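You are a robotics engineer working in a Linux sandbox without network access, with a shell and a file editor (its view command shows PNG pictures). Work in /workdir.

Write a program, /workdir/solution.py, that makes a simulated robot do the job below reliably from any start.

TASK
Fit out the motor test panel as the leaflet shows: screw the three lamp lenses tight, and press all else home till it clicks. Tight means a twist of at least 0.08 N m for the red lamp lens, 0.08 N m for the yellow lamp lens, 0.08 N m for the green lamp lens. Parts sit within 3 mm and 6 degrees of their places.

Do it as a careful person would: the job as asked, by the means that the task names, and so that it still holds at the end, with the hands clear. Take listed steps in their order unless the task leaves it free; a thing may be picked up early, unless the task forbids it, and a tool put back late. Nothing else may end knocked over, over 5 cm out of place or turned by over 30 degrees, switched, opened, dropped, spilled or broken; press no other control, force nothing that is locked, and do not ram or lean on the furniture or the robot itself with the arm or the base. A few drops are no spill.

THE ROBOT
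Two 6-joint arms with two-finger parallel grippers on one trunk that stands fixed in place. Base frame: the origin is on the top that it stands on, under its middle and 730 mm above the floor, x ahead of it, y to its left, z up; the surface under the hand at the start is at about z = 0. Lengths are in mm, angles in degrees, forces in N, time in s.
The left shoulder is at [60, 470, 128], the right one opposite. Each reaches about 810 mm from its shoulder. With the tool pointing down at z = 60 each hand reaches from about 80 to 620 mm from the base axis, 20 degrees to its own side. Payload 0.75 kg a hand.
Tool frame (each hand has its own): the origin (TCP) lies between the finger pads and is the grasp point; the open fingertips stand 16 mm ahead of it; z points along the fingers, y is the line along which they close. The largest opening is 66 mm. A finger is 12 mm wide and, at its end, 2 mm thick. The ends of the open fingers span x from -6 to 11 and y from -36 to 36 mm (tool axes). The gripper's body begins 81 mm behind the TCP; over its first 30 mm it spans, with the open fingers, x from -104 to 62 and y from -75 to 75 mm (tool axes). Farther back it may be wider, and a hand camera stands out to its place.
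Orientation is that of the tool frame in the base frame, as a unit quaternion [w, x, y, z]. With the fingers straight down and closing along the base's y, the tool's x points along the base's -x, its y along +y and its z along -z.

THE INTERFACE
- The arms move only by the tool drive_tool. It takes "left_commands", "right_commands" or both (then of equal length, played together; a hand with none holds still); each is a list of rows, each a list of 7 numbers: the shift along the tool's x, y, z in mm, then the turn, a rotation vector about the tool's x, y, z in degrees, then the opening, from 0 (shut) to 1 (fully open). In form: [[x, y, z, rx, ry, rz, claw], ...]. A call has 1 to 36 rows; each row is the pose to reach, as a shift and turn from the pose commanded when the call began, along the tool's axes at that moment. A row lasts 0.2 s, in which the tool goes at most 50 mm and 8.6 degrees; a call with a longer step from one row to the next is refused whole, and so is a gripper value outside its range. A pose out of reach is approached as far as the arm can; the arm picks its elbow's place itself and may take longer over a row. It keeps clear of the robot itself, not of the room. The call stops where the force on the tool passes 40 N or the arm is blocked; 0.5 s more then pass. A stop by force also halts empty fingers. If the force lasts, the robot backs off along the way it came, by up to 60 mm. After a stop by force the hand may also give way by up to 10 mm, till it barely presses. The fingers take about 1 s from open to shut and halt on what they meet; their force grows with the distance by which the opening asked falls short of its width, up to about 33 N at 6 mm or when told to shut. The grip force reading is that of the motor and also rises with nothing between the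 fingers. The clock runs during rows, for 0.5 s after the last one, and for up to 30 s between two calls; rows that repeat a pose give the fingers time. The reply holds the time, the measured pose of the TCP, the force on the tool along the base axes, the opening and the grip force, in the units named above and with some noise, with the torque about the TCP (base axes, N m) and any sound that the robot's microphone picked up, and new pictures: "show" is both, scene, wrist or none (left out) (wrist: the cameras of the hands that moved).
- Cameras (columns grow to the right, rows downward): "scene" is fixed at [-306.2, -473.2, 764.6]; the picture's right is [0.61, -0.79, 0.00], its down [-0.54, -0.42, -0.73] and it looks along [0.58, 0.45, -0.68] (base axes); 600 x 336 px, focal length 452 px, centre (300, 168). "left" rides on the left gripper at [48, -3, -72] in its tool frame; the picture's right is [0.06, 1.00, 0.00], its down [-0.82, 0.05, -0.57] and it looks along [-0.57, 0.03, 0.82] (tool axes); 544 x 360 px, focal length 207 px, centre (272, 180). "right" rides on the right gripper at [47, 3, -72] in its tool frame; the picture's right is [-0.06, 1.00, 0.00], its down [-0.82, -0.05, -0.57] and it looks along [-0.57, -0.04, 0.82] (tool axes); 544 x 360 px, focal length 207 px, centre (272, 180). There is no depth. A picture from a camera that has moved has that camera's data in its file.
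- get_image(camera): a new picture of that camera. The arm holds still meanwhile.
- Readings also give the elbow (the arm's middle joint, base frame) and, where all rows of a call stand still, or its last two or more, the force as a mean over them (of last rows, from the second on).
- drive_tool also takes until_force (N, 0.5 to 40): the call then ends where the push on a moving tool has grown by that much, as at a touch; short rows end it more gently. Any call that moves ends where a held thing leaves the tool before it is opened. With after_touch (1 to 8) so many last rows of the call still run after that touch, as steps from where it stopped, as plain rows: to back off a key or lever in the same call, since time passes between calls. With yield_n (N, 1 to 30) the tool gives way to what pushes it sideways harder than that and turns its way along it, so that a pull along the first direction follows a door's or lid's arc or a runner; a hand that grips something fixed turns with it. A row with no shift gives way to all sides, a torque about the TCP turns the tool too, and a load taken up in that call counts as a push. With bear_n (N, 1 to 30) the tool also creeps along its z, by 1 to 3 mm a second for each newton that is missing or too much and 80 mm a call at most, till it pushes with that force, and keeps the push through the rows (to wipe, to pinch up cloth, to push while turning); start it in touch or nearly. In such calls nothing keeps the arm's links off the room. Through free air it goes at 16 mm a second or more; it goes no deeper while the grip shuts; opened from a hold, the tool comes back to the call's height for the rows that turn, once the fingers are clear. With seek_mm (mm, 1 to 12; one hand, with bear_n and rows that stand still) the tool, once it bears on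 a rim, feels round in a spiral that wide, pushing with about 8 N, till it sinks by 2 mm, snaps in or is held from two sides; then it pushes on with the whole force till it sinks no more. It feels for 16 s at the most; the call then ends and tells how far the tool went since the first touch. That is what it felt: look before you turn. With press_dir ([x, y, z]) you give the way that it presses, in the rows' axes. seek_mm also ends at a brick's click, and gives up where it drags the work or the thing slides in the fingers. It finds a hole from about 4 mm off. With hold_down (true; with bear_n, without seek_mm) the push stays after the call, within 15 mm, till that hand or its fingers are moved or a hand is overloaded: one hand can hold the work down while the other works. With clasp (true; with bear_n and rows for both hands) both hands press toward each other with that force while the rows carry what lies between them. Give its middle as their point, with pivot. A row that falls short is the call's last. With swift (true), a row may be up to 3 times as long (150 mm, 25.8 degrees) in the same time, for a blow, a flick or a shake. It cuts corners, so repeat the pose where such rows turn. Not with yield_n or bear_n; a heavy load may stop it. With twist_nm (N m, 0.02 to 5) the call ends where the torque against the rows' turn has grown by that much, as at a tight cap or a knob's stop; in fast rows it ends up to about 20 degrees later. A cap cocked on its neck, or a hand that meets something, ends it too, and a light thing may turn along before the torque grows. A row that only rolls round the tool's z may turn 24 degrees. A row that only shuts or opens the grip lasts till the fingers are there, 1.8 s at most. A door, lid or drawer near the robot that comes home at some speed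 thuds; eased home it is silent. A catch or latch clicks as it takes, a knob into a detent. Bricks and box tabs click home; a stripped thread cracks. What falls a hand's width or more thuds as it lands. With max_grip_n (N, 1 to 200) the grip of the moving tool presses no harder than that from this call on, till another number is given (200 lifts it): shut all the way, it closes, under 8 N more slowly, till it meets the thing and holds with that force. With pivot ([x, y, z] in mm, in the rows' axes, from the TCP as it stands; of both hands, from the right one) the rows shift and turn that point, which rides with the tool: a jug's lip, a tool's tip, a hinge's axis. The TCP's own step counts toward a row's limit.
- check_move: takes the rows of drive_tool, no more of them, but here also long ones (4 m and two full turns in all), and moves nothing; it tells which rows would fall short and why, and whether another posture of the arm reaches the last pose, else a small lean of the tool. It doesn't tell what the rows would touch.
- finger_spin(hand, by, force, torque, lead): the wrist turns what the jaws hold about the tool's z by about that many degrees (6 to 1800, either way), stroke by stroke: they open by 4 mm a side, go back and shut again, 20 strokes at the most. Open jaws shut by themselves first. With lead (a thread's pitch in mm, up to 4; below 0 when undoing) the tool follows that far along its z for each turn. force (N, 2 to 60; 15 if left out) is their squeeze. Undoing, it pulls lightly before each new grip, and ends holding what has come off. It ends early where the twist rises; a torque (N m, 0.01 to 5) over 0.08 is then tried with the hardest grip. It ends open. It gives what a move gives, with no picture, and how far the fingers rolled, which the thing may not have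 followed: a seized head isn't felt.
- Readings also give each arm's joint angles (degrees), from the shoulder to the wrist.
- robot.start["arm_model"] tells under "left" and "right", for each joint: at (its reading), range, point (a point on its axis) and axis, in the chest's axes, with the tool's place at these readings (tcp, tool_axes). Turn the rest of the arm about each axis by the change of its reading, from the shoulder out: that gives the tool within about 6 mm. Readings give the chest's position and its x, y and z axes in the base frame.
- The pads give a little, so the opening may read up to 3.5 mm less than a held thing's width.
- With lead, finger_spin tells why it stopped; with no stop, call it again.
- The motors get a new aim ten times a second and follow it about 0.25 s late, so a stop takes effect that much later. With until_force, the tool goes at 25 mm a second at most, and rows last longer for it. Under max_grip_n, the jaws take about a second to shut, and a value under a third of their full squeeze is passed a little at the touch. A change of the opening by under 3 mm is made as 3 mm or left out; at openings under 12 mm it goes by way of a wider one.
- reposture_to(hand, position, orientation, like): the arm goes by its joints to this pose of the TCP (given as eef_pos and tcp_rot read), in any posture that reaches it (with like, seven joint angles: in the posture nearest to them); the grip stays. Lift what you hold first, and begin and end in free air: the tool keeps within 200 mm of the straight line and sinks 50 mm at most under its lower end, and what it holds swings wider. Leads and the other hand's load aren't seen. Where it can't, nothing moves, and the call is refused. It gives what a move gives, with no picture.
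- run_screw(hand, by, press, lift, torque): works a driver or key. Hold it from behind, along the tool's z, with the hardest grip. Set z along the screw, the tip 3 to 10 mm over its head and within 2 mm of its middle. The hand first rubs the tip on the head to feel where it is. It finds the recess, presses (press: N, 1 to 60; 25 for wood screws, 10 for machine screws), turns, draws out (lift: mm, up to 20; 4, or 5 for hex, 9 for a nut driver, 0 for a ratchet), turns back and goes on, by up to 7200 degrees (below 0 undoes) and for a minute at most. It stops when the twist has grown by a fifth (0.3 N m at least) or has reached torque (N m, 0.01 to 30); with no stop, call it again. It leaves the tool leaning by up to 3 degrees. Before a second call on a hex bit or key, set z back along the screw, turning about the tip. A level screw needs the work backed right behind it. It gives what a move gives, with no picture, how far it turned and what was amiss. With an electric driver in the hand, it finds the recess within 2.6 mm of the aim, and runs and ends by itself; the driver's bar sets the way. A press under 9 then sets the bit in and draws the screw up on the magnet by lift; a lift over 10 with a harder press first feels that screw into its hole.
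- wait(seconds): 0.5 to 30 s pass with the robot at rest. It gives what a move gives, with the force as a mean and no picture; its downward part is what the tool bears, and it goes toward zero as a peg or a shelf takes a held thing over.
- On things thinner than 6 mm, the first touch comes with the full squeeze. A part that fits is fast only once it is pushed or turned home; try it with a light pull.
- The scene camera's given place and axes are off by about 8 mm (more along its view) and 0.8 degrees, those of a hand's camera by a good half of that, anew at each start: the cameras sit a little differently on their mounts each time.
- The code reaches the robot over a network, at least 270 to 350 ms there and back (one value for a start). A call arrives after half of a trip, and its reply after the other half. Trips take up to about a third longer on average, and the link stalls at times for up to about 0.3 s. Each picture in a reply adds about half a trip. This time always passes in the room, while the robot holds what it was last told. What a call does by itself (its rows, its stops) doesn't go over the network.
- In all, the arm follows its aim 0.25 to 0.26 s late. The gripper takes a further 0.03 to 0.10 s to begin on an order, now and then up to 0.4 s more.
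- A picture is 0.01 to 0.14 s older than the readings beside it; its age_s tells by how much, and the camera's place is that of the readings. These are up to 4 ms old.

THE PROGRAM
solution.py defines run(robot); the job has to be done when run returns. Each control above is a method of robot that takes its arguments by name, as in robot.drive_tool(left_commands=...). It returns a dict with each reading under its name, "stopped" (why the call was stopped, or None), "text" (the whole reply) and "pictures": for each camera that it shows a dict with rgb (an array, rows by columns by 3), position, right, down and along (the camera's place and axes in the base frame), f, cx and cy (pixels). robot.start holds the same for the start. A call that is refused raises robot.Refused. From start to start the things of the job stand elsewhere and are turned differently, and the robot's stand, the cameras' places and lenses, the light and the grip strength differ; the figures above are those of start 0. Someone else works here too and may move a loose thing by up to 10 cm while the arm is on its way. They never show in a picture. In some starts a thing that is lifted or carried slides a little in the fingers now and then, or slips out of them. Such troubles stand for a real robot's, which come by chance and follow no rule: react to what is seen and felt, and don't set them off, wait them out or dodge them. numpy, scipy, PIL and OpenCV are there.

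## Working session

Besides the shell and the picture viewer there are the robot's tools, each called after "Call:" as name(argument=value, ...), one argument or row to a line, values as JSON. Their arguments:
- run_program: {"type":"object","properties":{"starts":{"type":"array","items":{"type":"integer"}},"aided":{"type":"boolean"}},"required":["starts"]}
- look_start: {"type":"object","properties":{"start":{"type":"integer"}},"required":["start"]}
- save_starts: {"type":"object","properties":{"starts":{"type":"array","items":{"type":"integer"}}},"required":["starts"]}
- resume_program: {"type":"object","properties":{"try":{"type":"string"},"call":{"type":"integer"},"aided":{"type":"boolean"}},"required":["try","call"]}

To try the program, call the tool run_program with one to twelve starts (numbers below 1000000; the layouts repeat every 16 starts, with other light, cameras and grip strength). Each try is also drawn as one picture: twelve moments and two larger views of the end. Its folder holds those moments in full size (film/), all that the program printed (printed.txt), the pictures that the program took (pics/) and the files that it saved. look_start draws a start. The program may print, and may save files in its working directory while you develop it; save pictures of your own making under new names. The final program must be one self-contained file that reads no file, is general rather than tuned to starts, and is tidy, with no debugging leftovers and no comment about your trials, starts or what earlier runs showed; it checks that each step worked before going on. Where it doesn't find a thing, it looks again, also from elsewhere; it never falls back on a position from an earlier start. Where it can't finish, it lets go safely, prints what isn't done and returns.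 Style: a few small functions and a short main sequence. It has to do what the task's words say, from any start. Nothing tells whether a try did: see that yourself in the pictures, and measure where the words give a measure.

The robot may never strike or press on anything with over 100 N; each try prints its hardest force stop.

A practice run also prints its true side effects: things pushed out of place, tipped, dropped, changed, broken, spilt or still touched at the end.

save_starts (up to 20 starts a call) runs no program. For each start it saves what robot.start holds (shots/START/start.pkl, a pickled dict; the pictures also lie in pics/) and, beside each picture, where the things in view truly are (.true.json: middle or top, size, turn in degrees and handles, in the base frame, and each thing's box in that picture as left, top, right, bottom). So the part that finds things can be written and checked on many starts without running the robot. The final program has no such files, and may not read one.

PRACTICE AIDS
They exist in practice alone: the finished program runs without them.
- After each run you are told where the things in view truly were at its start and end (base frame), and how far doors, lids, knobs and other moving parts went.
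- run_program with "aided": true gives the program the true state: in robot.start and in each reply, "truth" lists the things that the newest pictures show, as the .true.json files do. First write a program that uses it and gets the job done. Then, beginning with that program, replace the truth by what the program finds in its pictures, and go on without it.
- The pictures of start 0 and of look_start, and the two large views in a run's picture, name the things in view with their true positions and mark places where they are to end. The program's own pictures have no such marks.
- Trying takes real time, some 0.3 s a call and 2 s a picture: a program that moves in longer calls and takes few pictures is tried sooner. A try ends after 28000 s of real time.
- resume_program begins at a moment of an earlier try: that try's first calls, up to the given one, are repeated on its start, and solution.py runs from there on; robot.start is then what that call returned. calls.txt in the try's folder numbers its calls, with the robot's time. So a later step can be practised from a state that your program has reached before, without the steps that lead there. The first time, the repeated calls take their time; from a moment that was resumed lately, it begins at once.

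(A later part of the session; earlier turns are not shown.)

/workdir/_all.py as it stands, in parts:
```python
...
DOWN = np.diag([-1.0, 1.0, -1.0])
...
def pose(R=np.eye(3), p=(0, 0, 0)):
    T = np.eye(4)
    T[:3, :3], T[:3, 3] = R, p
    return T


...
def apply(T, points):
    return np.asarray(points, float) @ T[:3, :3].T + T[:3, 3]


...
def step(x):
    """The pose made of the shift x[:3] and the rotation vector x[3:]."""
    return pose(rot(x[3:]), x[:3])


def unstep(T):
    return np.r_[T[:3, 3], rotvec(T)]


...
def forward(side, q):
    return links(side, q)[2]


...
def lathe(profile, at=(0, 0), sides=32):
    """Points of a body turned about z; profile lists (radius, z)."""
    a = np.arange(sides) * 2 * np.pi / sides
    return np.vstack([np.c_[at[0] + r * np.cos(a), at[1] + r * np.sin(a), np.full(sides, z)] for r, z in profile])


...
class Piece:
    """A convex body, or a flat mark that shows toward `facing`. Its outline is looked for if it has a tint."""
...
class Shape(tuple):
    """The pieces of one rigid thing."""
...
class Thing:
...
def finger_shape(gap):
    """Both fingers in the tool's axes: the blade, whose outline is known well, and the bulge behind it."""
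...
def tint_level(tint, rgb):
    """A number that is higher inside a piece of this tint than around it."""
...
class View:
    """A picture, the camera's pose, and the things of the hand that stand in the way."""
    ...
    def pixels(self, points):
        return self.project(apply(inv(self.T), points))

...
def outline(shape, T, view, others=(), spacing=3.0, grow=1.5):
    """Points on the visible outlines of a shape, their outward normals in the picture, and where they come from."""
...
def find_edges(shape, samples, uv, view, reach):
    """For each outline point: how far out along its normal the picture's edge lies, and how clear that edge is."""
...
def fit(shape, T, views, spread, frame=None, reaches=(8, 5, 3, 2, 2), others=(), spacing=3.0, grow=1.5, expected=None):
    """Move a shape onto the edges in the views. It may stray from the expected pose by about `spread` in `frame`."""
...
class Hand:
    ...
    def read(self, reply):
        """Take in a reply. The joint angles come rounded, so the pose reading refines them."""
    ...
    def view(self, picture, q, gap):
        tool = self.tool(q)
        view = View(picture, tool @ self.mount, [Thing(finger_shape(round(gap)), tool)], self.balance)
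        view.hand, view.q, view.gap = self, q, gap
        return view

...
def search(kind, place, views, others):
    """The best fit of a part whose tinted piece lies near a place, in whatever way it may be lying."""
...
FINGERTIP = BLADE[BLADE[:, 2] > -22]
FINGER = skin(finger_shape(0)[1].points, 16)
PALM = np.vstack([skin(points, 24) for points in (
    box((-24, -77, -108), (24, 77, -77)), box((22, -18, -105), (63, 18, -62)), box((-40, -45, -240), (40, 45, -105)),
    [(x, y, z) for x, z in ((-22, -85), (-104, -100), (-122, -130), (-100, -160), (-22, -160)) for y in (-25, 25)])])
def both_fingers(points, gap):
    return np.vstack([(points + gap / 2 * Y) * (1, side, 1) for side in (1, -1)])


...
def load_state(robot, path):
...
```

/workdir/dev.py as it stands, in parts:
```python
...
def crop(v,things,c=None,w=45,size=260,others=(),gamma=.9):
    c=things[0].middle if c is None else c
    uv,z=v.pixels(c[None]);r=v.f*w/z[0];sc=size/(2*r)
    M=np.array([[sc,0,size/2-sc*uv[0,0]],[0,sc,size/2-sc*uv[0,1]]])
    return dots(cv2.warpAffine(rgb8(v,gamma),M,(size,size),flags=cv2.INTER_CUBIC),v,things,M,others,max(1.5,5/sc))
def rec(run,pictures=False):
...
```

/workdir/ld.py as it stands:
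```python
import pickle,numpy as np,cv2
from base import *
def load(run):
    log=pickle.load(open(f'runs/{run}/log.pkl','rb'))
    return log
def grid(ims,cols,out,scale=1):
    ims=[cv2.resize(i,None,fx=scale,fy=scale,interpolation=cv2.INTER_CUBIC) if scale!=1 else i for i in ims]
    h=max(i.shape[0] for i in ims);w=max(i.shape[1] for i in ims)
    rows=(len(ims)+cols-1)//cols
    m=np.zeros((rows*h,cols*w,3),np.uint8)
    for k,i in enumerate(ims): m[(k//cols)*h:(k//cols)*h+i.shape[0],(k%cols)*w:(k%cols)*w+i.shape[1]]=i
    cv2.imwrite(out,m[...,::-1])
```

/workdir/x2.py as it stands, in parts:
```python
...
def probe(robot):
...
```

```bash
cd /workdir; cat fake.py dry.py dry2.py; cat t4.py; cat tab.py
```

```text
"""kinematic stand-in for the robot, for dry runs of the logic"""
import sys,os,pickle,time
import numpy as np
def make(ns,layout,seed=0):
    globals().update({k:v for k,v in ns.items() if not k.startswith('__')})
    return Fake(layout,seed)
COL=dict(red=(200,40,40),orange=(230,110,20),yellow=(220,180,30),green=(20,150,60),blue=(60,90,170),brass=(170,130,50),tan=(190,155,110),dark=(30,30,30),light=(225,222,200),grey=(165,165,165),white=(235,235,235))
def render(things,cam,f=206.6,W=544,H=360):
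    u,v=np.meshgrid(np.arange(W)+.5-272,np.arange(H)+.5-180);d=np.stack([u/f,v/f,np.ones_like(u)],-1).astype(np.float32)
    dz=d@cam[2,:3].astype(np.float32);zb=np.where(dz<-1e-3,-cam[2,3]/np.minimum(dz,-1e-3),1e5);im=np.zeros((H,W,3),np.float32)+(75,105,88)
    for t in things:
        C=inv(cam)@t.T
        for k,p in enumerate(t.shape):
            P=apply(C,p.points)
            if P[:,2].max()<5: continue
            uv=P[:,:2]/np.maximum(P[:,2:],1)*f+(272,180);lo=np.clip(uv.min(0)-1,0,(W,H)).astype(int);hi=np.clip(uv.max(0)+2,0,(W,H)).astype(int)
            if (hi<=lo).any(): continue
            S=np.s_[lo[1]:hi[1],lo[0]:hi[0]]
            m=np.zeros((hi[1]-lo[1],hi[0]-lo[0]),np.uint8)
            col=np.array(COL[p.tint or getattr(t,'bare','grey')],float)
            if t.shape is COVER.shape and k==1: col=np.array((120,125,130.))
            if p.facing is not None:
                n=C[:3,:3]@p.facing;dd=n@P[0]
                if dd>=0 or P[:,2].min()<5: continue
                cv2.fillConvexPoly(m,np.round((cv2.convexHull((uv-lo-.5).astype(np.float32))[:,0])*16).astype(np.int32),1,shift=4)
                z=dd/(d[S]@n)-.3;ok=(m>0)&(z<zb[S])&(z>0);im[S][ok]=col;zb[S][ok]=z[ok];continue
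            if P[:,2].min()>5: cv2.fillConvexPoly(m,np.round(cv2.convexHull((uv-lo-.5).astype(np.float32))[:,0]).astype(np.int32),1);m=cv2.dilate(m,np.ones((3,3)))
            else: m[:]=1
            ii=np.nonzero(m);pl=(p.planes@inv(C)).astype(np.float32);a=d[S][ii]@pl[:,:3].T;tt=-pl[:,3]/np.where(a==0,1e-9,a)
            tin=np.where(a<0,tt,-1e9);kk=tin.argmax(1);z=tin.max(1);ok=(z<np.where(a>0,tt,1e9).min(1))&(z>3)&(z<zb[S][ii])
            sh=.72+.28*(pl[:,:3]@cam[2,:3]);jj=(ii[0][ok],ii[1][ok]);im[S][jj]=col*sh[kk[ok],None];zb[S][jj]=z[ok]
    return np.clip(cv2.GaussianBlur(im,(0,0),.8)+np.random.randn(H,W,1)*2,0,255).astype(np.uint8)
class Fake:
    class Refused(Exception): pass
    def __init__(s,layout,seed):
        s.rng=r=np.random.default_rng(seed);s.clock=0;s.calls=0;s.pics=0;s.hits=set()
        PT,parts,a,b,l=layout
        s.panel=Thing(PANEL,PT);s.fix=[s.panel,Thing(FUSE_BOARD,a),Thing(RELAY_BOARD,b),Thing(LEAFLET,l),Thing(TRUNK,np.eye(4))]
        for t,c in zip(s.fix,('grey','tan','tan','white','dark')): t.bare=c
        s.parts=[]
        for kind,T in zip([k for k in LEAFLET_ORDER for _ in k.seats],parts):
            t=Thing(kind.shape,T);t.kind=kind;t.home=False;s.parts.append(t)
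        s.err={h:USUAL_ERRORS+ERROR_SPREAD*r.normal(size=12)*.8 for h in SIDE};s.q={};s.cmd={};s.gap={h:66. for h in SIDE};s.held={h:None for h in SIDE};s.mount={};s.nom={};s.dmount={}
        for h,sd in SIDE.items():
            s.q[h]=inverse(sd,pointing_down((325,sd*140,250)));s.cmd[h]=forward(sd,s.q[h])
            s.nom[h]=squared(pose(np.array([[.06*sd,1,0],[-.82,.05*sd,-.57],[-.57,.03*sd,.82]]).T,(48,-3*sd,-72)));s.mount[h]=s.nom[h]@step(r.normal(size=6)*(2,2,4,.2,.2,.2))
        s.start=s.reply(list(SIDE))
    def tool(s,h,q=None):
        e=s.err[h];sh=shoulder(SIDE[h]);return pose(p=sh)@step(e[6:])@pose(p=-sh)@forward(SIDE[h],(s.q[h] if q is None else q)+e[:6])
    def pic(s,h):
        s.pics+=1;T=s.tool(h);fg=Thing(finger_shape(round(s.gap[h])),T);fg.bare='dark';C=forward(SIDE[h],s.q[h])@s.nom[h]
        return dict(rgb=render(s.fix+s.parts+[fg],T@s.mount[h]),position=C[:3,3],right=C[:3,0],down=C[:3,1],along=C[:3,2],f=206.6,cx=272,cy=180)
    def reply(s,show=(),text='',stopped=None):
        s.calls+=1;r=dict(clock=s.clock,stopped=stopped,text=text,pictures={h:s.pic(h) for h in show})
        for h,sd in SIDE.items():
            T=forward(sd,s.q[h]);r.update({h+'_eef_pos':T[:3,3].round(1),h+'_tcp_rot':np.roll(Rotation.from_matrix(T[:3,:3]).as_quat(),1).round(3),h+'_contact_force':[0,0,0],h+'_torque':[0,0,0],
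                h+'_finger_gap':s.gap[h],h+'_finger_force':0,h+'_joint angles':np.insert(s.q[h],2,0).round(1)})
        return r
    def go(s,h,T,exact=False):
        q=inverse(SIDE[h],T)
        for _ in range(2): qq=q+sag_and_friction(q if _==0 else qq)[0]
        if joint_room(qq)<-9: s.hit('joint limit %s'%qq.round())
        s.q[h]=qq+s.rng.normal(size=6)*.05;s.cmd[h]=T
        if s.held[h]: s.held[h][0].T=s.tool(h)@s.held[h][1]
    def hit(s,w):
        if (w,s.calls//3) not in s.hits: s.hits.add((w,s.calls//3));print('   !! call',s.calls,w)
    def collide(s,h):
        T=s.tool(h);P=apply(T,np.vstack([both_fingers(np.vstack([FINGERTIP,FINGER]),s.gap[h]),PALM]));P=P[P[:,2]<280]
        for t in s.fix+s.parts:
            if s.held[h] and t is s.held[h][0] or not len(P): continue
            L=apply(inv(t.T),P);L=L[np.linalg.norm(L-t.shape.middle,axis=1)<np.linalg.norm(np.ptp(t.shape.corners,axis=0))/2]
            if len(L) and any(((L@t.shape[k].planes[:,:3].T+t.shape[k].planes[:,3]).max(1)<-3.5).any() for k in t.shape.solids): s.hit('%s hand in %s'%(h,t.kind.name if hasattr(t,'kind') else t.bare))
    def claw(s,h,c):
        g=66*c
        if s.held[h]:
            if g>s.gap[h]+1: s.release(h);s.gap[h]=g
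            return
        if g<s.gap[h]-1:
            T=s.tool(h)
            for t in s.parts:
                pts=apply(inv(T)@t.T,np.vstack([skin(t.shape[k].points,2.5) for k in t.shape.solids])) if np.linalg.norm(t.middle-T[:3,3])<70 else np.zeros((0,3))
                pts=pts[(pts[:,0]>-3)&(pts[:,0]<10)&(pts[:,2]<16)&(pts[:,2]>-5)&(abs(pts[:,1])<s.gap[h]/2+1)]
                if len(pts)>3 and np.ptp(pts[:,1])>g:
                    s.gap[h]=np.ptp(pts[:,1])-1.5;s.held[h]=(t,shifted(inv(T)@t.T,-(pts[:,1].min()+pts[:,1].max())/2*Y));t.T=T@s.held[h][1];return
        s.gap[h]=g
    def release(s,h):
        t=s.held[h][0];s.held[h]=None
        for seat in t.kind.seats:
            S=s.panel.T@seat
            if np.linalg.norm((t.T-S)[:2,3])<4 and abs(t.T[2,3]-S[2,3])<25: t.T=S;t.home=True;return
        for st in t.kind.stands:
            S=s.fix[2].T@st
            if np.linalg.norm((t.T-S)[:3,3])<6: t.T=pose(levelled(t.T)[:3,:3],S[:3,3]);return
        P=apply(t.T,t.shape.corners);z=Space([x for x in s.fix+s.parts if x is not t]).above(P,0).min();t.T=shifted(t.T,-z*Z)
        if abs(z)>5: s.hit('dropped %s by %.0f'%(t.kind.name,z))
    def reposture_to(s,hand,position,orientation): s.clock+=1;s.go(hand,pose(Rotation.from_quat(np.roll(orientation,-1)).as_matrix(),position));return s.reply()
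    def get_image(s,camera): s.calls+=1;s.clock+=.5;return dict(pictures={camera:s.pic(camera)})
    def wait(s,seconds): s.clock+=seconds;return s.reply()
    def finger_spin(s,hand,**k):
        s.clock+=20;s.claw(hand,0);g=s.gap[hand];s.claw(hand,(g+8)/66);return s.reply(text='tight',stopped='twist')
    def drive_tool(s,left_commands=None,right_commands=None,show='none',**k):
        h='left' if left_commands else 'right';rows=left_commands or right_commands;T0=s.cmd[h];last=np.eye(4)
        assert 1<=len(rows)<=36
        for r in rows:
            S=step(np.array(r[:6],float));d=unstep(inv(last)@S);last=S
            assert np.linalg.norm(d[:3])<=50 and np.linalg.norm(d[3:])<=8.6 and 0<=r[6]<=1,(d,r)
            s.go(h,T0@S);s.claw(h,r[6]);s.clock+=.2
            if not k: s.collide(h)
        s.clock+=.85
        return s.reply([h] if show!='none' else [])
import sys,os,pickle,time,shutil
s=int(sys.argv[1]);d='/workdir/dry/start%d'%s;shutil.rmtree(d,ignore_errors=True);os.makedirs(d)
sys.path.insert(0,'/workdir');import fake
os.chdir(d);ns={};exec(compile(open('/workdir/solution.py').read(),'/workdir/solution.py','exec'),ns)
if 'Recorder' in ns: ns['Recorder'].live=len(sys.argv)<3
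R=fake.make(ns,pickle.load(open('/workdir/layouts/%d.pkl'%(s%16),'rb')),s)
ns['run'](R)
print('start',s,'calls',R.calls,'pics',R.pics,'clock',round(R.clock),'cpu',round(time.process_time()),'not home',[p.kind.name for p in R.parts if not p.home])
import sys,os,pickle,time,shutil
s=int(sys.argv[1]);d='/workdir/dry/start%d'%s;shutil.rmtree(d,ignore_errors=True);os.makedirs(d)
sys.path.insert(0,'/workdir');import fake
os.chdir(d);ns={};exec(compile(open('/workdir/solution.py').read(),'/workdir/solution.py','exec'),ns)
ns['Recorder'].live=len(sys.argv)<3
import glob
st=pickle.load(open(sorted(glob.glob('/workdir/runs/*_start%d/state_30.pkl'%s))[0],'rb'))
R=fake.make(ns,(st['panel'],[p['T'] if p['T'] is not None else ns['pose'](p=(550,500,9)) for p in st['parts']],st['boards'][1],st['boards'][-1],st['leaflet']),s)
for h in st['hands']: R.err[h['name']]=h['errors'];R.mount[h['name']]=h['mount']
ns['run'](R)
print('start',s,'calls',R.calls,'pics',R.pics,'clock',round(R.clock),'cpu',round(time.process_time()),'not home',[p.kind.name for p in R.parts if not p.home])
from t3 import *
def benches(s):
    B,W,truth=calibrated(s)
    f='cache/b%d.pkl'%s
    if not os.path.exists(f):
        B.find_furniture(W);B.find_lost(W)
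        pickle.dump(([p.T for p in B.parts],B.boards[1].T,B.boards[-1].T,B.leaflet.T),open(f,'wb'))
    PT,a,b,l=pickle.load(open(f,'rb'))
    B.boards={1:Thing(FUSE_BOARD,a),-1:Thing(RELAY_BOARD,b)};B.leaflet=Thing(LEAFLET,l)
    for p,T in zip(B.parts,PT): p.T=T;p.state='lost' if T is None else 'loose'
    return B
def desc(T): return '(%d,%d,%d lean %d)'%(*T[:3,3],angle(T[:3,2],-Z))
if __name__=='__main__':
  print(len(FINGERTIP),len(FINGER),len(PALM))
  for s in [int(a) for a in sys.argv[1:]] or [16]+list(range(1,12)):
    B=benches(s);print('start',s);done={}
    for p in B.parts:
        k=done[p.kind]=done.get(p.kind,-1)+1;seat=p.kind.seats[k]
        o='';t0=time.time()
        for n in range(4):
            if p.state!='loose': break
            P=Plan(B,p,seat);c,h,tool,w,gap=P.take(p.T);o+=' | %.1f %s %s g%d'%(c,h.name[0],desc(tool),gap-w)
            if np.isinf(c): break
            h.load=Thing(p.shape,inv(tool)@p.T);c,home,tool,gap=P.put(h,w);o+=' -> %s%s'%('S' if home else '',desc(tool));p.T=tool@h.load.T;h.load=None
            if home: p.state='seated'
        if p.state!='seated': p.T=B.panel.T@seat;p.state='seated';o+=' FAIL'
        print('  %-10s %.1fs'%(p.kind.name[:10],time.time()-t0),o)
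import json,collections
allt=collections.defaultdict(list)
for s in range(16):
    seen={}
    for c in ['scene','left','right']:
        for t in json.load(open(f'shots/{s}/pics/000_{c}.true.json'))['things']:
            seen[(t['name'],tuple(t['centre']))]=t
    for t in seen.values(): allt[t['name']].append((s,t))
for n,l in allt.items():
    print(n,set(tuple(t['size']) for s,t in l), set(k for s,t in l for k in t))
    print('   '+'; '.join('%d:(%d,%d,%d)y%d t%d'%(s,*t['centre'],t['yaw'],t['tilt']) for s,t in l))
```

```bash
cd /workdir; cat > t9.py <<'E'
from dev import *
import re
P=pickle.load(open('runs/008_start5/probe.pkl','rb'))
D=[]
for s,q,t in P:
    body="meet the robot's body" in t
    if 'joint' in t and not body:
        m=re.search(r'joint (\d) at its end',t)
        D.append((s,q,2,t));continue
    D.append((s,q,int(body),t))
import collections
print(collections.Counter(re.search(r'joint (\d)',d[3]).group(1) for d in D if d[2]==2))
print(np.array([d[1] for d in D if d[2]==2][:14]).round())
print([d[3][:110] for d in D if d[2]==2][:4])
G=[d for d in D if d[2]<2]
pts=np.vstack([both_fingers(np.vstack([FINGERTIP,FINGER]),66),PALM])
rows=[]
for s,q,b,t in G:
    T=forward(s,q);W=apply(T,pts);W=W*(1,s,1)
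    rb=np.hypot(W[:,0]-60,W[:,1]-470)
    rt=np.hypot(W[:,0],W[:,1])
    rows.append((s,b,rb.min(),W[rb.argmin(),2],rt.min(),W[rt.argmin(),2],*(T[:3,3]*(1,s,1)),q[2],q[4],q[0],float(re.search(r'short by ([\d.]+)',t).group(1)) if b else 0))
R=np.array(rows);np.save('cache/probe.npy',R)
near=R[:,2]<R[:,4]+60
im=np.full((520,1100,3),255,np.uint8)
for r,n in zip(R,near):
    x,y=(r[2],r[3]) if n else (r[4]+275,r[5])
    cv2.circle(im,(int(x*2),int(500-y*1.3)),3,(0,0,255) if r[1] else (0,170,0),-1)
for x in range(0,275,25):
    for o in (0,275): cv2.putText(im,str(x),(int((x+o)*2),515),0,.35,(0,0,0))
for y in range(0,380,50): cv2.putText(im,str(y),(0,int(500-y*1.3)),0,.35,(0,0,0))
cv2.imwrite('v/a.png',im)
print(R[(R[:,1]==1)&near][np.argsort(-R[(R[:,1]==1)&near][:,2])][:14].round())
print(R[(R[:,1]==1)&~near][np.argsort(-R[(R[:,1]==1)&~near][:,4])][:10].round())
E
python3 t9.py
```

```text
Counter({'6': 81})
[[  69.   38.   69.   10.   91. -151.]
 [  56.   42.   67.   21.  111. -151.]
 [ 101.  -12.  144.   -6.   28. -167.]
 [  90.   -7.  132.   -0.   54. -115.]
 [  88.  -14.  136.   -0.   58. -148.]
 [ 103.  -11.  134.   -0.   57. -105.]
 [  78.  -15.  138.  -50.   22. -115.]
 [ -83.  -26.  157.   27.   48.   83.]
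 [  68.   14.  117.   21.   89. -157.]
 [  84.    1.  133.   -0.   45. -160.]
 [ -65.  -35.  148.   -0.   67.  126.]
 [  58.  -20.  132.   -0.   69. -144.]
 [  96.   -7.  120.   -0.   67.  -98.]
 [  96.   27.   97.  -58.   42.  -87.]]
['left hand would fall short: row 4 (row 4: joint 6 at its end (1 is at the shoulder); short by 16.0 mm and 35.0', 'left hand would fall short: row 4 (row 4: joint 6 at its end (1 is at the shoulder); short by 13.0 mm and 35.0', 'left hand would fall short: row 3, 4 (row 3: joint 6 at its end (1 is at the shoulder); short by 22.0 mm and 4', 'left hand would fall short: row 4 (row 4: joint 6 at its end (1 is at the shoulder); short by 23.0 mm and 65.0']
[[ -1.   1. 111.  87. 525. 164. 174. 560.  93. 134.  92. -19.   9.]
 [  1.   1. 108. 109. 212.  99.  79. 282.  37. 149.  66. 125.   7.]
 [  1.   1. 101.  63. 546.  96. 155. 602.  16. 149.  56. -37.  19.]
 [ -1.   1. 100. 138. 533. 171. 193. 539.  91. 142.  77. -42.   7.]
 [ -1.   1.  96. 102. 563.  69. 168. 598.  22. 150.  55. -70.  11.]
 [  1.   1.  95.  34. 551.  87. 120. 580.  39. 140.  80. -45.  38.]
 [ -1.   1.  94.  63. 201. 157. 172. 364.  15. 147.  68.  81.  12.]
 [  1.   1.  93.  40. 247. 104.  86. 350.  45. 140.  81.  61.  29.]
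 [ -1.   1.  91.  93. 254. 163. 203. 406.  21. 149.  67.  65.  20.]
 [  1.   1.  90. 126. 377. 123. 211. 389.  18. 154.  45.  28.  19.]
 [  1.   1.  89.  79. 478. 161. 169. 624.  20. 157.  57.  -9.  41.]
 [  1.   1.  85.  73. 473. 111. 167. 529.  74. 142.  86.   0.  39.]
 [  1.   1.  84. 178. 439. 191. 191. 498.  97. 145.  79.   7.   6.]
 [ -1.   1.  83. 100. 553. 100. 185. 627.  41. 161.  55. -96.  23.]]
[[  1.   1. 312. 100.  19. 295.   3. 142. 111.  85. 112. 105.  35.]
 [ -1.   1. 313. 163.  16. 209.  26. 101. 116.  93.  96. 113.  91.]
 [  1.   1. 327. 165.  10.  90. 108. -28.  23. 109.  35.  97.  36.]
 [  1.   1. 309.  86.   8.  88.   9. 142.  91.  86. 109.  95.  21.]
 [ -1.   1. 369. 121.   6. 164. 167.  40.  50.  89.  80.  94.  30.]
 [  1.   1. 342. 115.   6. 179.  43. 106. 120.  73. 118.  89.   7.]
 [  1.   1. 302. 123.   6. 149.  90. 121.  76. 102.  80.  91.   6.]
 [  1.   1. 351.  96.   6. 233. 112.  65.  49.  87.  90.  99.  63.]
 [ -1.   1. 313. 168.   5. 190.  38. 106. 120.  90. 100. 109.  78.]
 [ -1.   1. 345. 102.   2. 215.  65.  80.  65.  87.  95. 105.  48.]]
```

View /workdir/v/a.png

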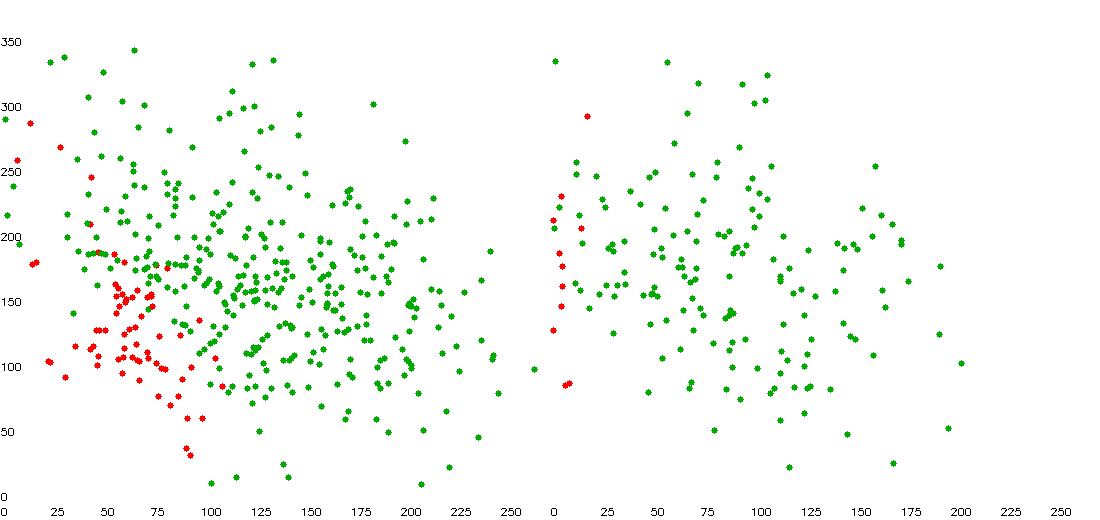

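```bash
cd /workdir; cat >> t9.py <<'E'
print('model')
for cyl in ([(112,145),(84,205)],[(116,145),(88,200)],[(112,145),(84,205),(45,300)]):
    bad=[];fp=0
    for (s,q,b,t),r in zip(G,R):
        W=apply(forward(s,q),pts)*(1,s,1);rb=np.hypot(W[:,0]-60,W[:,1]-470);rt=np.hypot(W[:,0],W[:,1])
        out=any(((rb<a)&(W[:,2]<z)).any() for a,z in cyl) or (rt<40).any()
        if b and not out: bad.append(r)
        fp+=out and not b
    print(cyl,'missed',len(bad),'false',fp);print(np.array(bad).round())
E
python3 t9.py | sed -n '/model/,$p'; python3 tab.py | cut -c1-1300 | tail -30
```

```text
model
[(112, 145), (84, 205)] missed 0 false 106
[]
[(116, 145), (88, 200)] missed 0 false 115
[]
[(112, 145), (84, 205), (45, 300)] missed 0 false 106
[]
cartridge fuse {(14.0, 51.0, 14.0)} {'yaw', 'tilt', 'size', 'centre', 'box', 'name', 'foot_top_z'}
   0:(344,235,16)y83 t0; 0:(148,327,7)y131 t180; 0:(187,240,16)y-121 t0; 1:(234,204,16)y6 t0; 1:(160,192,7)y-164 t0; 1:(211,405,16)y48 t0; 2:(191,395,7)y-12 t0; 2:(225,421,16)y5 t0; 2:(391,301,16)y11 t0; 3:(372,208,16)y2 t0; 3:(270,429,13)y175 t15; 3:(257,318,16)y134 t0; 4:(230,278,16)y146 t0; 4:(280,233,16)y169 t0; 4:(369,354,16)y82 t0; 5:(437,331,7)y19 t79; 5:(286,445,16)y-31 t0; 5:(240,310,20)y-90 t0; 6:(214,227,16)y-177 t0; 6:(288,343,16)y29 t0; 6:(188,287,12)y-105 t12; 7:(294,151,7)y-87 t165; 7:(242,277,16)y-95 t0; 7:(211,421,7)y-54 t0; 8:(265,352,19)y-87 t10; 8:(175,358,7)y7 t100; 8:(326,307,16)y127 t0; 9:(279,156,16)y39 t0; 9:(407,222,7)y178 t0; 9:(179,219,16)y-160 t0; 10:(253,438,16)y-95 t0; 10:(219,505,16)y-169 t0; 10:(435,574,7)y32 t0; 11:(288,499,7)y-49 t108; 11:(344,398,16)y176 t0; 11:(233,250,16)y20 t0; 12:(226,287,16)y89 t0; 12:(411,151,7)y79 t170; 12:(405,285,16)y-156 t0; 13:(313,479,7)y-74 t0; 13:(155,230,12)y-85 t12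; 13:(267,233,16)y145 t0; 14:(297,287,16)y-167 t0; 14:(253,489,16)y-155 t0; 14:(243,325,16)y151 t0; 15:(325,304,16)y-170 t0; 15:(197,302,7)y123 t180; 15:(215,355,13)y-75 t16
fuse cover {(109.0, 65.0, 43.0)} {'yaw', 'tilt', 'size', 'centre', 'box', 'name', 'foot_top_z'}
   0:(353,449,31)y-66 t0; 1:(404,416,27)y-135 t5; 2:(328,425,31)y108 t0; 3:(386,372,31)y-76 t0; 4:(449,265,27)y-106 t8; 5:(380,428,31)y-7 t0; 6:(373,412,31)y-58 t0; 7:(315,388,31)y36 t0; 8:(446,390,29)y-20 t6; 9:(341,376,31)y-114 t0; 10:(355,511,31)y-65 t0; 11:(459,408,29)y-139 t7; 12:(445,422,27)y-68 t7; 13:(345,390,31)y-90 t0; 14:(442,407,31)y172 t0; 15:(460,381,29)y-1 t8
black capacitor {(36.0, 36.0, 60.0)} {'yaw', 'tilt', 'size', 'centre', 'box', 'name', 'foot_top_z'}
   0:(371,285,27)y117 t90; 1:(314,202,27)y110 t90; 2:(332,238,27)y16 t90; 3:(251,255,27)y-34 t90; 4:(360,269,27)y134 t90; 5:(308,259,18)y-91 t90; 6:(348,190,27)y39 t91; 7:(170,233,18)y176 t90; 8:(421,250,27)y-173 t89; 9:(171,333,27)y150 t90; 10:(394,363,27)y158 t90; 11:(514,266,18)y158 t90; 12:(233,347,27)y156 t90; 13:(92,319,18)y-29 t90; 14:(390,484,27)y-68 t90; 15:(279,375,27)y-163 t90
white capacitor {(30.0, 30.0, 52.0)} {'yaw', 'tilt', 'size', 'centre', 'box', 'name', 'foot_top_z'}
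   0:(239,378,24)y-97 t90; 1:(285,405,24)y87 t90; 2:(446,445,20)y54 t101; 3:(415,246,24)y126 t90; 4:(277,483,20)y98 t79; 5:(198,495,24)y-21 t90; 6:(207,360,24)y52 t91; 7:(546,366,15)y38 t90; 8:(331,558,15)y-79 t90; 9:(319,219,24)y-150 t90; 10:(197,645,15)y-46 t90; 11:(252,429,24)y-1 t90; 12:(229,213,24)y73 t89; 13:(455,275,15)y-149 t90; 14:(333,486,24)y-27 t90; 15:(497,319,15)y9 t90
link plug {(13.0, 32.0, 29.0)} {'yaw', 'tilt', 'size', 'centre', 'box', 'name', 'foot_top_z'}
   0:(282,-387,7)y142 t90; 0:(223,-183,16)y-107 t90; 0:(186,-239,16)y98 t90; 1:(153,-328,7)y167 t90; 1:(166,-201,9)y-180 t101; 1:(277,-353,26)y137 t0; 2:(293,-381,7)y-99 t90; 2:(211,-184,16)y-160 t90; 2:(143,-208,7)y163 t90; 3:(277,-309,16)y-161 t90; 3:(408,-328,16)y58 t90; 3:(472,-429,7)y-4 t90; 4:(452,-214,12)y-5 t90; 4:(224,-260,16)y158 t90; 4:(197,-153,7)y-31 t90; 5:(324,-269,26)y98 t0; 5:(212,-292,16)y-26 t90; 5:(417,-269,7)y81 t90; 6:(425,-355,7)y135 t90; 6:(306,-184,16)y133 t90; 6:(310,-312,16)y-139 t90; 7:(213,-240,9)y178 t101; 7:(352,-249,16)y-100 t90; 7:(420,-319,16)y-74 t90; 8:(430,-180,16)y-9 t90; 8:(373,-272,16)y-126 t90; 8:(243,-235,16)y91 t90; 9:(388,-211,7)y95 t90; 9:(216,-487,12)y-111 t92; 9:(341,-233,12)y90 t95; 10:(365,-259,16)y-105 t90; 10:(324,-94,16)y168 t90; 10:(430,-135,16)y-61 t90; 11:(338,-154,16)y132 t90; 11:(265,-372,9)y-90 t100; 11:(310,-120,9)y87 t101; 12:(381,-161,11)y90 t84; 12:(326,-199,16)y107 t90; 12:(216,-303,9)y174 t102; 13:(180,-386,7)y100 t90; 13:(269,-182,16)y-73 t90; 13:(294,-264,16)y152 t90; 14:(250,-253,16)y-83 t90; 14:(458,-153,9)y21 t101; 15:(359,-227,16)y130 t90; 15:(399,-332,16)y-96 t90; 15:(456,-333,9)y-7 t101
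orange relay {(34.0, 34.0, 54.0)} {'yaw', 'tilt', 'size', 'centre', 'box', 'name', 'foot_top_z'}
   0:(189,-327,26)y-92 t90; 1:(353,-432,17)y-11 t90; 2:(420,-321,22)y26 t90; 3:(219,-258,25)y-174 t107; 4:(288,-154,26)y-142 t90; 5:(306,-204,26)y88 t90; 6:(224,-438,17)y-19 t90; 7:(230,-368,26)y-72 t90; 8:(441,-324,26)y-4 t90; 9:(395,-433,26)y17 t90; 10:(250,-215,26)y2 t90; 11:(255,-291,26)y-13 t90; 12:(245,-205,26)y80 t90; 13:(387,-118,17)y80 t90; 14:(475,-297,21)y-31 t90; 15:(319,-315,26)y-100 t90
blue timer {(34.0, 34.0, 57.0)} {'yaw', 'tilt', 'size', 'centre', 'box', 'name', 'foot_top_z'}
   0:(389,-355,26)y-57 t90; 1:(277,-235,26)y155 t90; 2:(128,-313,17)y-168 t90; 3:(345,-264,26)y16 t90; 4:(222,-329,26)y40 t90; 5:(151,-223,22)y175 t102; 6:(182,-328,26)y145 t90; 7:(316,-371,40)y-94 t0; 8:(301,-235,26)y-40 t90; 9:(302,-499,21)y-68 t90; 10:(475,-192,17)y-109 t90; 11:(435,-290,26)y-56 t90; 12:(476,-324,17)y-97 t90; 13:(161,-214,24)y177 t102; 14:(465,-208,22)y0 t77; 15:(240,-205,26)y85 t90
red lamp lens {(27.0, 27.0, 25.0)} {'yaw', 'tilt', 'size', 'centre', 'box', 'name', 'foot_top_z'}
   0:(275,-183,22)y15 t0; 1:(210,-364,22)y-2 t0; 2:(270,-158,22)y-132 t0; 3:(251,-383,22)y168 t0; 4:(319,-267,22)y42 t0; 5:(287,-89,22)y-153 t0; 6:(409,-409,13)y-171 t0; 7:(333,-189,22)y52 t0; 8:(343,-118,17)y171 t25; 9:(384,-369,22)y-176 t0; 10:(403,-15,17)y-89 t22; 11:(254,-113,13)y179 t90; 12:(285,-401,22)y-154 t0; 13:(363,-449,13)y175 t88; 14:(209,-78,13)y1 t0; 15:(234,-370,22)y-70 t0
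yellow lamp lens {(27.0, 27.0, 25.0)} {'yaw', 'tilt', 'size', 'centre', 'box', 'name', 'foot_top_z'}
   0:(321,-104,13)y-2 t90; 1:(412,-202,13)y17 t0; 2:(415,-257,13)y-107 t0; 3:(288,-241,22)y-141 t0; 4:(278,-407,12)y3 t173; 5:(409,-187,17)y152 t25; 6:(316,-404,22)y-143 t0; 7:(327,-316,22)y22 t0; 8:(433,-262,22)y-61 t0; 9:(168,-262,17)y-76 t25; 10:(517,-40,13)y96 t90; 11:(465,-361,13)y-96 t0; 12:(233,-457,12)y168 t173; 13:(175,-274,22)y-55 t0; 14:(354,-150,22)y-149 t0
green lamp lens {(27.0, 27.0, 25.0)} {'yaw', 'tilt', 'size', 'centre', 'box', 'name', 'foot_top_z'}
   0:(217,-379,13)y146 t0; 1:(410,-424,13)y-174 t0; 2:(204,-376,13)y58 t0; 3:(445,-258,22)y-134 t0; 4:(497,-311,13)y76 t90; 5:(276,-329,13)y170 t0; 6:(148,-150,12)y-17 t173; 7:(304,-244,22)y-16 t0; 8:(206,-169,13)y3 t0; 9:(330,-397,22)y162 t0; 10:(517,-236,13)y-79 t90; 11:(146,-172,13)y106 t90; 12:(355,-295,22)y87 t0; 13:(402,-277,17)y77 t23; 14:(332,-225,22)y-99 t0; 15:(303,-226,22)y141 t0
test panel {(280.0, 210.0, 51.0)} {'yaw', 'tilt', 'size', 'centre', 'box', 'name', 'foot_top_z'}
   0:(280,50,26)y-90 t0; 1:(280,0,26)y-90 t0; 2:(280,50,26)y-90 t0; 3:(330,0,26)y-90 t0; 4:(330,50,26)y-90 t0; 5:(280,100,26)y-90 t0; 6:(280,0,26)y-90 t0; 7:(330,0,26)y-90 t0; 8:(330,50,26)y-90 t0; 9:(280,-50,26)y-90 t0; 10:(330,150,26)y-90 t0; 11:(330,50,26)y-90 t0; 12:(330,0,26)y-90 t0; 13:(280,50,26)y-90 t0; 14:(330,100,26)y-90 t0; 15:(330,0,26)y-90 t0
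test panel leaflet {(420.0, 193.0, 265.0)} {'yaw', 'tilt', 'size', 'centre', 'box', 'name', 'foot_top_z'}
   0:(570,65,133)y-93 t0; 1:(570,-36,133)y-90 t0; 9:(556,-63,133)y-95 t0; 10:(586,213,133)y-90 t0; 14:(627,23,133)y-89 t0; 15:(611,-90,133)y-86 t0
relay board {(230.0, 220.0, 20.0)} {'yaw', 'tilt', 'size', 'centre', 'box', 'name', 'foot_top_z'}
   2:(285,-245,10)y-90 t0; 3:(341,-309,10)y-84 t0; 4:(322,-249,10)y-99 t0; 6:(285,-295,10)y-90 t0; 7:(330,-297,10)y-94 t0; 8:(335,-245,10)y-90 t0; 11:(335,-245,10)y-90 t0; 12:(335,-295,10)y-90 t0; 13:(280,-250,10)y-93 t0; 14:(335,-195,10)y-90 t0; 15:(335,-295,10)y-90 t0
fuse board {(230.0, 220.0, 23.0)} {'yaw', 'tilt', 'size', 'centre', 'box', 'name', 'foot_top_z'}
   5:(285,395,12)y-90 t0
```

```bash
cd /workdir; python3 - <<'E'
from dev import *
r=rec('008_start7',True)
ims=[]
for i,(n,a,rep) in enumerate(r):
    if 'right' in rep['pictures'] and i in (4,5,6,10,11,104,105,106,107,108,115,116,208,209):
        im=rep['pictures']['right']['rgb'];f=im.astype(float)
        t='yellow' if i<106 else 'green'
        L=tint_level(t,f*170/np.median(f[f.max(2)>120],0)*1.0)>0.7
        k,lab,st,c=cv2.connectedComponentsWithStats(L.astype(np.uint8))
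        if k<2: continue
        j=1+np.argmax(st[1:,4]-3*np.hypot(c[1:,0]-272,c[1:,1]-170));cx,cy=c[j];sc=3.6
        M=np.array([[sc,0,160-sc*cx],[0,sc,160-sc*cy]]);o=cv2.warpAffine(im,M,(320,320),flags=cv2.INTER_CUBIC);cv2.putText(o,str(i),(3,14),0,.5,(255,255,255));ims.append(o)
grid(ims,5,'v/a.png')
E
```

```text
(no output)
```

View /workdir/v/a.png

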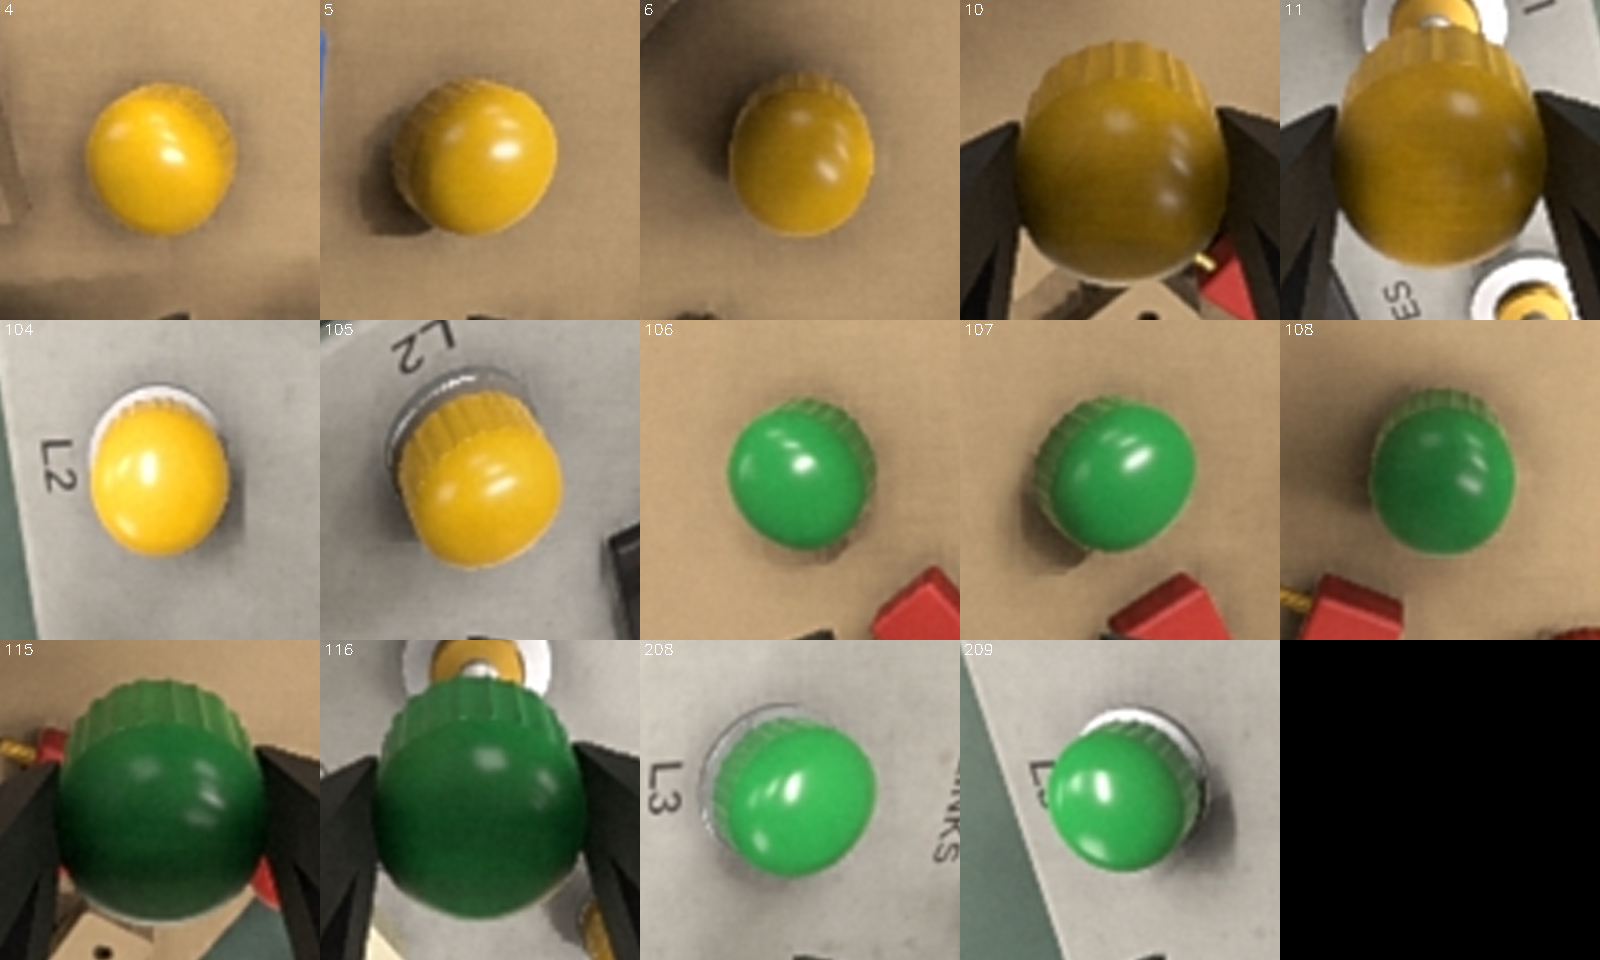

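```bash
cd /workdir; grep -h "locate.*lens" runs/00[67]*/notes.txt | head; grep -l "locate.*lens" runs/00[67]*/notes.txt; cat > t10.py <<'E'
from dev import *
def views_of(run,idx,state,name='right'):
    B=load_state(None,state);h=[x for x in B.hands if x.name==name][0];r=rec(run,True);out={}
    for i,(n,a,rep) in enumerate(r):
        if name+'_eef_pos' in rep: h.read(rep)
        if i in idx: out[i]=h.view(rep['pictures'][name],h.q,h.gap)
    return B,h,out
if __name__=='__main__':
  B,h,V=views_of('008_start7',(4,5,6,10,11,104,105,106,107,108,115,116,208,209),'runs/007_start7/state_30.pkl')
  def shape(tint,p):
    r0,h0,r1,H=p[:4]
    a=np.radians([0,15,30,45,60,75,87])
    return Shape(Piece(lathe([(r0,0),(r0,h0)]+[(r1*np.cos(x),h0+.01+(H-h0)*np.sin(x)) for x in a],sides=24),tint))
  groups=[('yellow',(4,5,6),(326,-316,9),10,11),('green',(106,107,108),(303,-244,9),115,116)]
  def placed(x):
    out=[]
    for g,(tint,ids,p,a,b) in enumerate(groups):
        S=shape(tint,x);T=pose(p=np.array(p)+(x[4+2*g],x[5+2*g],0))
        out+=[(S,T,V[i]) for i in ids]
        for i in (a,b):
            v=View(V[i].picture,h.mount,[Thing(finger_shape(27),np.eye(4))],h.balance)
            out.append((S,pose(p=(3.5,0,9))@step(np.r_[x[8+5*g:13+5*g],0])@pose(DOWN,(0,0,9+3*0)),v))
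    return out
  x=np.r_[13.35,14,13.3,25,np.zeros(14)]
  for g,(tint,ids,p,a,b) in enumerate(groups):
    f=fit(shape(tint,x),pose(p=np.array(p)-(5,6,0)),[V[i] for i in ids],(9,9,.01,.01,.01,.01));x[4+2*g:6+2*g]=f.T[:2,3]-p[:2]
  for reach in (8,6,4,3,2,2,2):
    tg=[]
    for S,T,v in placed(x):
        s=outline(S,T,v,spacing=2,grow=1);uv=v.pixels(apply(T,s[:,:3]))[0];gap,sure=find_edges(S,s,uv,v,reach);tg.append((s,uv+gap[:,None]*s[:,3:5],sure))
    def res(x):
        o=[]
        for (S,T,v),(s,t,sure) in zip(placed(x),tg):
            P=S[0].points;p=P[s[:,6].astype(int)]*(1-s[:,8:9])+P[s[:,7].astype(int)]*s[:,8:9]
            o.append(((v.pixels(apply(T,p))[0]-t)*s[:,3:5]).sum(1)*np.sqrt(sure))
        return np.r_[np.concatenate(o),x[[11,12,16,17]]/.2,x[[8,9,10,13,14,15]]/5]
    sol=least_squares(res,x,loss='soft_l1',f_scale=.5);x=sol.x;print(x,np.median(abs(sol.fun)))
  for tint,ids in (('yellow',(104,105)),('green',(208,209))):
    f=fit(shape(tint,x),pose(p=(258,0 if tint=='yellow' else -75,40)),[V[i] for i in ids],(5,5,5,10,10,.01));print(unstep(f.T),f.match)
    f=fit(shape(tint,x),f.T,[V[i] for i in ids],(5,5,5,.1,.1,.01),expected=pose(p=f.T[:3,3]));print(unstep(f.T),f.match)
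  grid([crop(v,[Thing(S,T)],w=22,size=280) for S,T,v in placed(x)],5,'v/a.png')
E
python3 t10.py
```

```text
32 119s locate yellow lamp lens 0.92 84 [321.36 -322.82 10.39 -2.46 -0.25 -1.21] [0.47 -0.46 1.15]
59 275s locate green lamp lens 0.85 93 [297.55 -250.26 10.58 -1.19 1.33 -0.03] [0.04 0.35 1.26]
runs/007_start7/notes.txt
[12.75 19.19 12.84 22.69 -4.93 -5.79 -4.88 -6.    0.41 -0.07  3.24 -0.14 -0.2   0.68  0.    2.56 -0.08 -0.13] 0.4219068500999753
[12.4  17.87 13.24 22.63 -5.05 -5.82 -5.03 -6.    0.85  0.01  3.27 -0.18 -0.03  1.04  0.08  2.76 -0.05 -0.02] 0.3925014224857504
[12.25 17.02 13.36 24.94 -5.12 -5.85 -5.09 -6.06  0.98 -0.03  3.28 -0.03 -0.04  1.22  0.05  2.67  0.02 -0.03] 0.37173105496854475
[12.28 16.62 13.37 25.77 -5.13 -5.87 -5.14 -6.08  0.88 -0.08  3.49 -0.02 -0.05  1.17  0.07  2.8   0.01 -0.04] 0.3314822231185607
[12.4  16.67 13.36 25.68 -5.13 -5.91 -5.12 -6.09  0.67 -0.08  3.74 -0.05 -0.07  0.94  0.03  3.09 -0.   -0.02] 0.2929922290878849
[12.43 16.77 13.36 25.38 -5.12 -5.94 -5.12 -6.11  0.63 -0.08  3.74 -0.04 -0.06  0.94  0.04  3.    0.01 -0.03] 0.309541332807405
[12.45 16.66 13.37 25.51 -5.12 -5.94 -5.12 -6.11  0.59 -0.08  3.77 -0.03 -0.05  0.93  0.05  3.01 -0.02 -0.03] 0.2964846777468728
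[253.49  -5.27  39.3    0.26   1.88   0.01] 0.9188811783358982
[253.97  -5.37  39.08   0.     0.     0.  ] 0.9117915179275913
[252.63 -79.64  38.95   2.8    2.28  -0.01] 0.905211173882946
[253.16 -80.22  38.78   0.01   0.     0.  ] 0.8532629895614173
```

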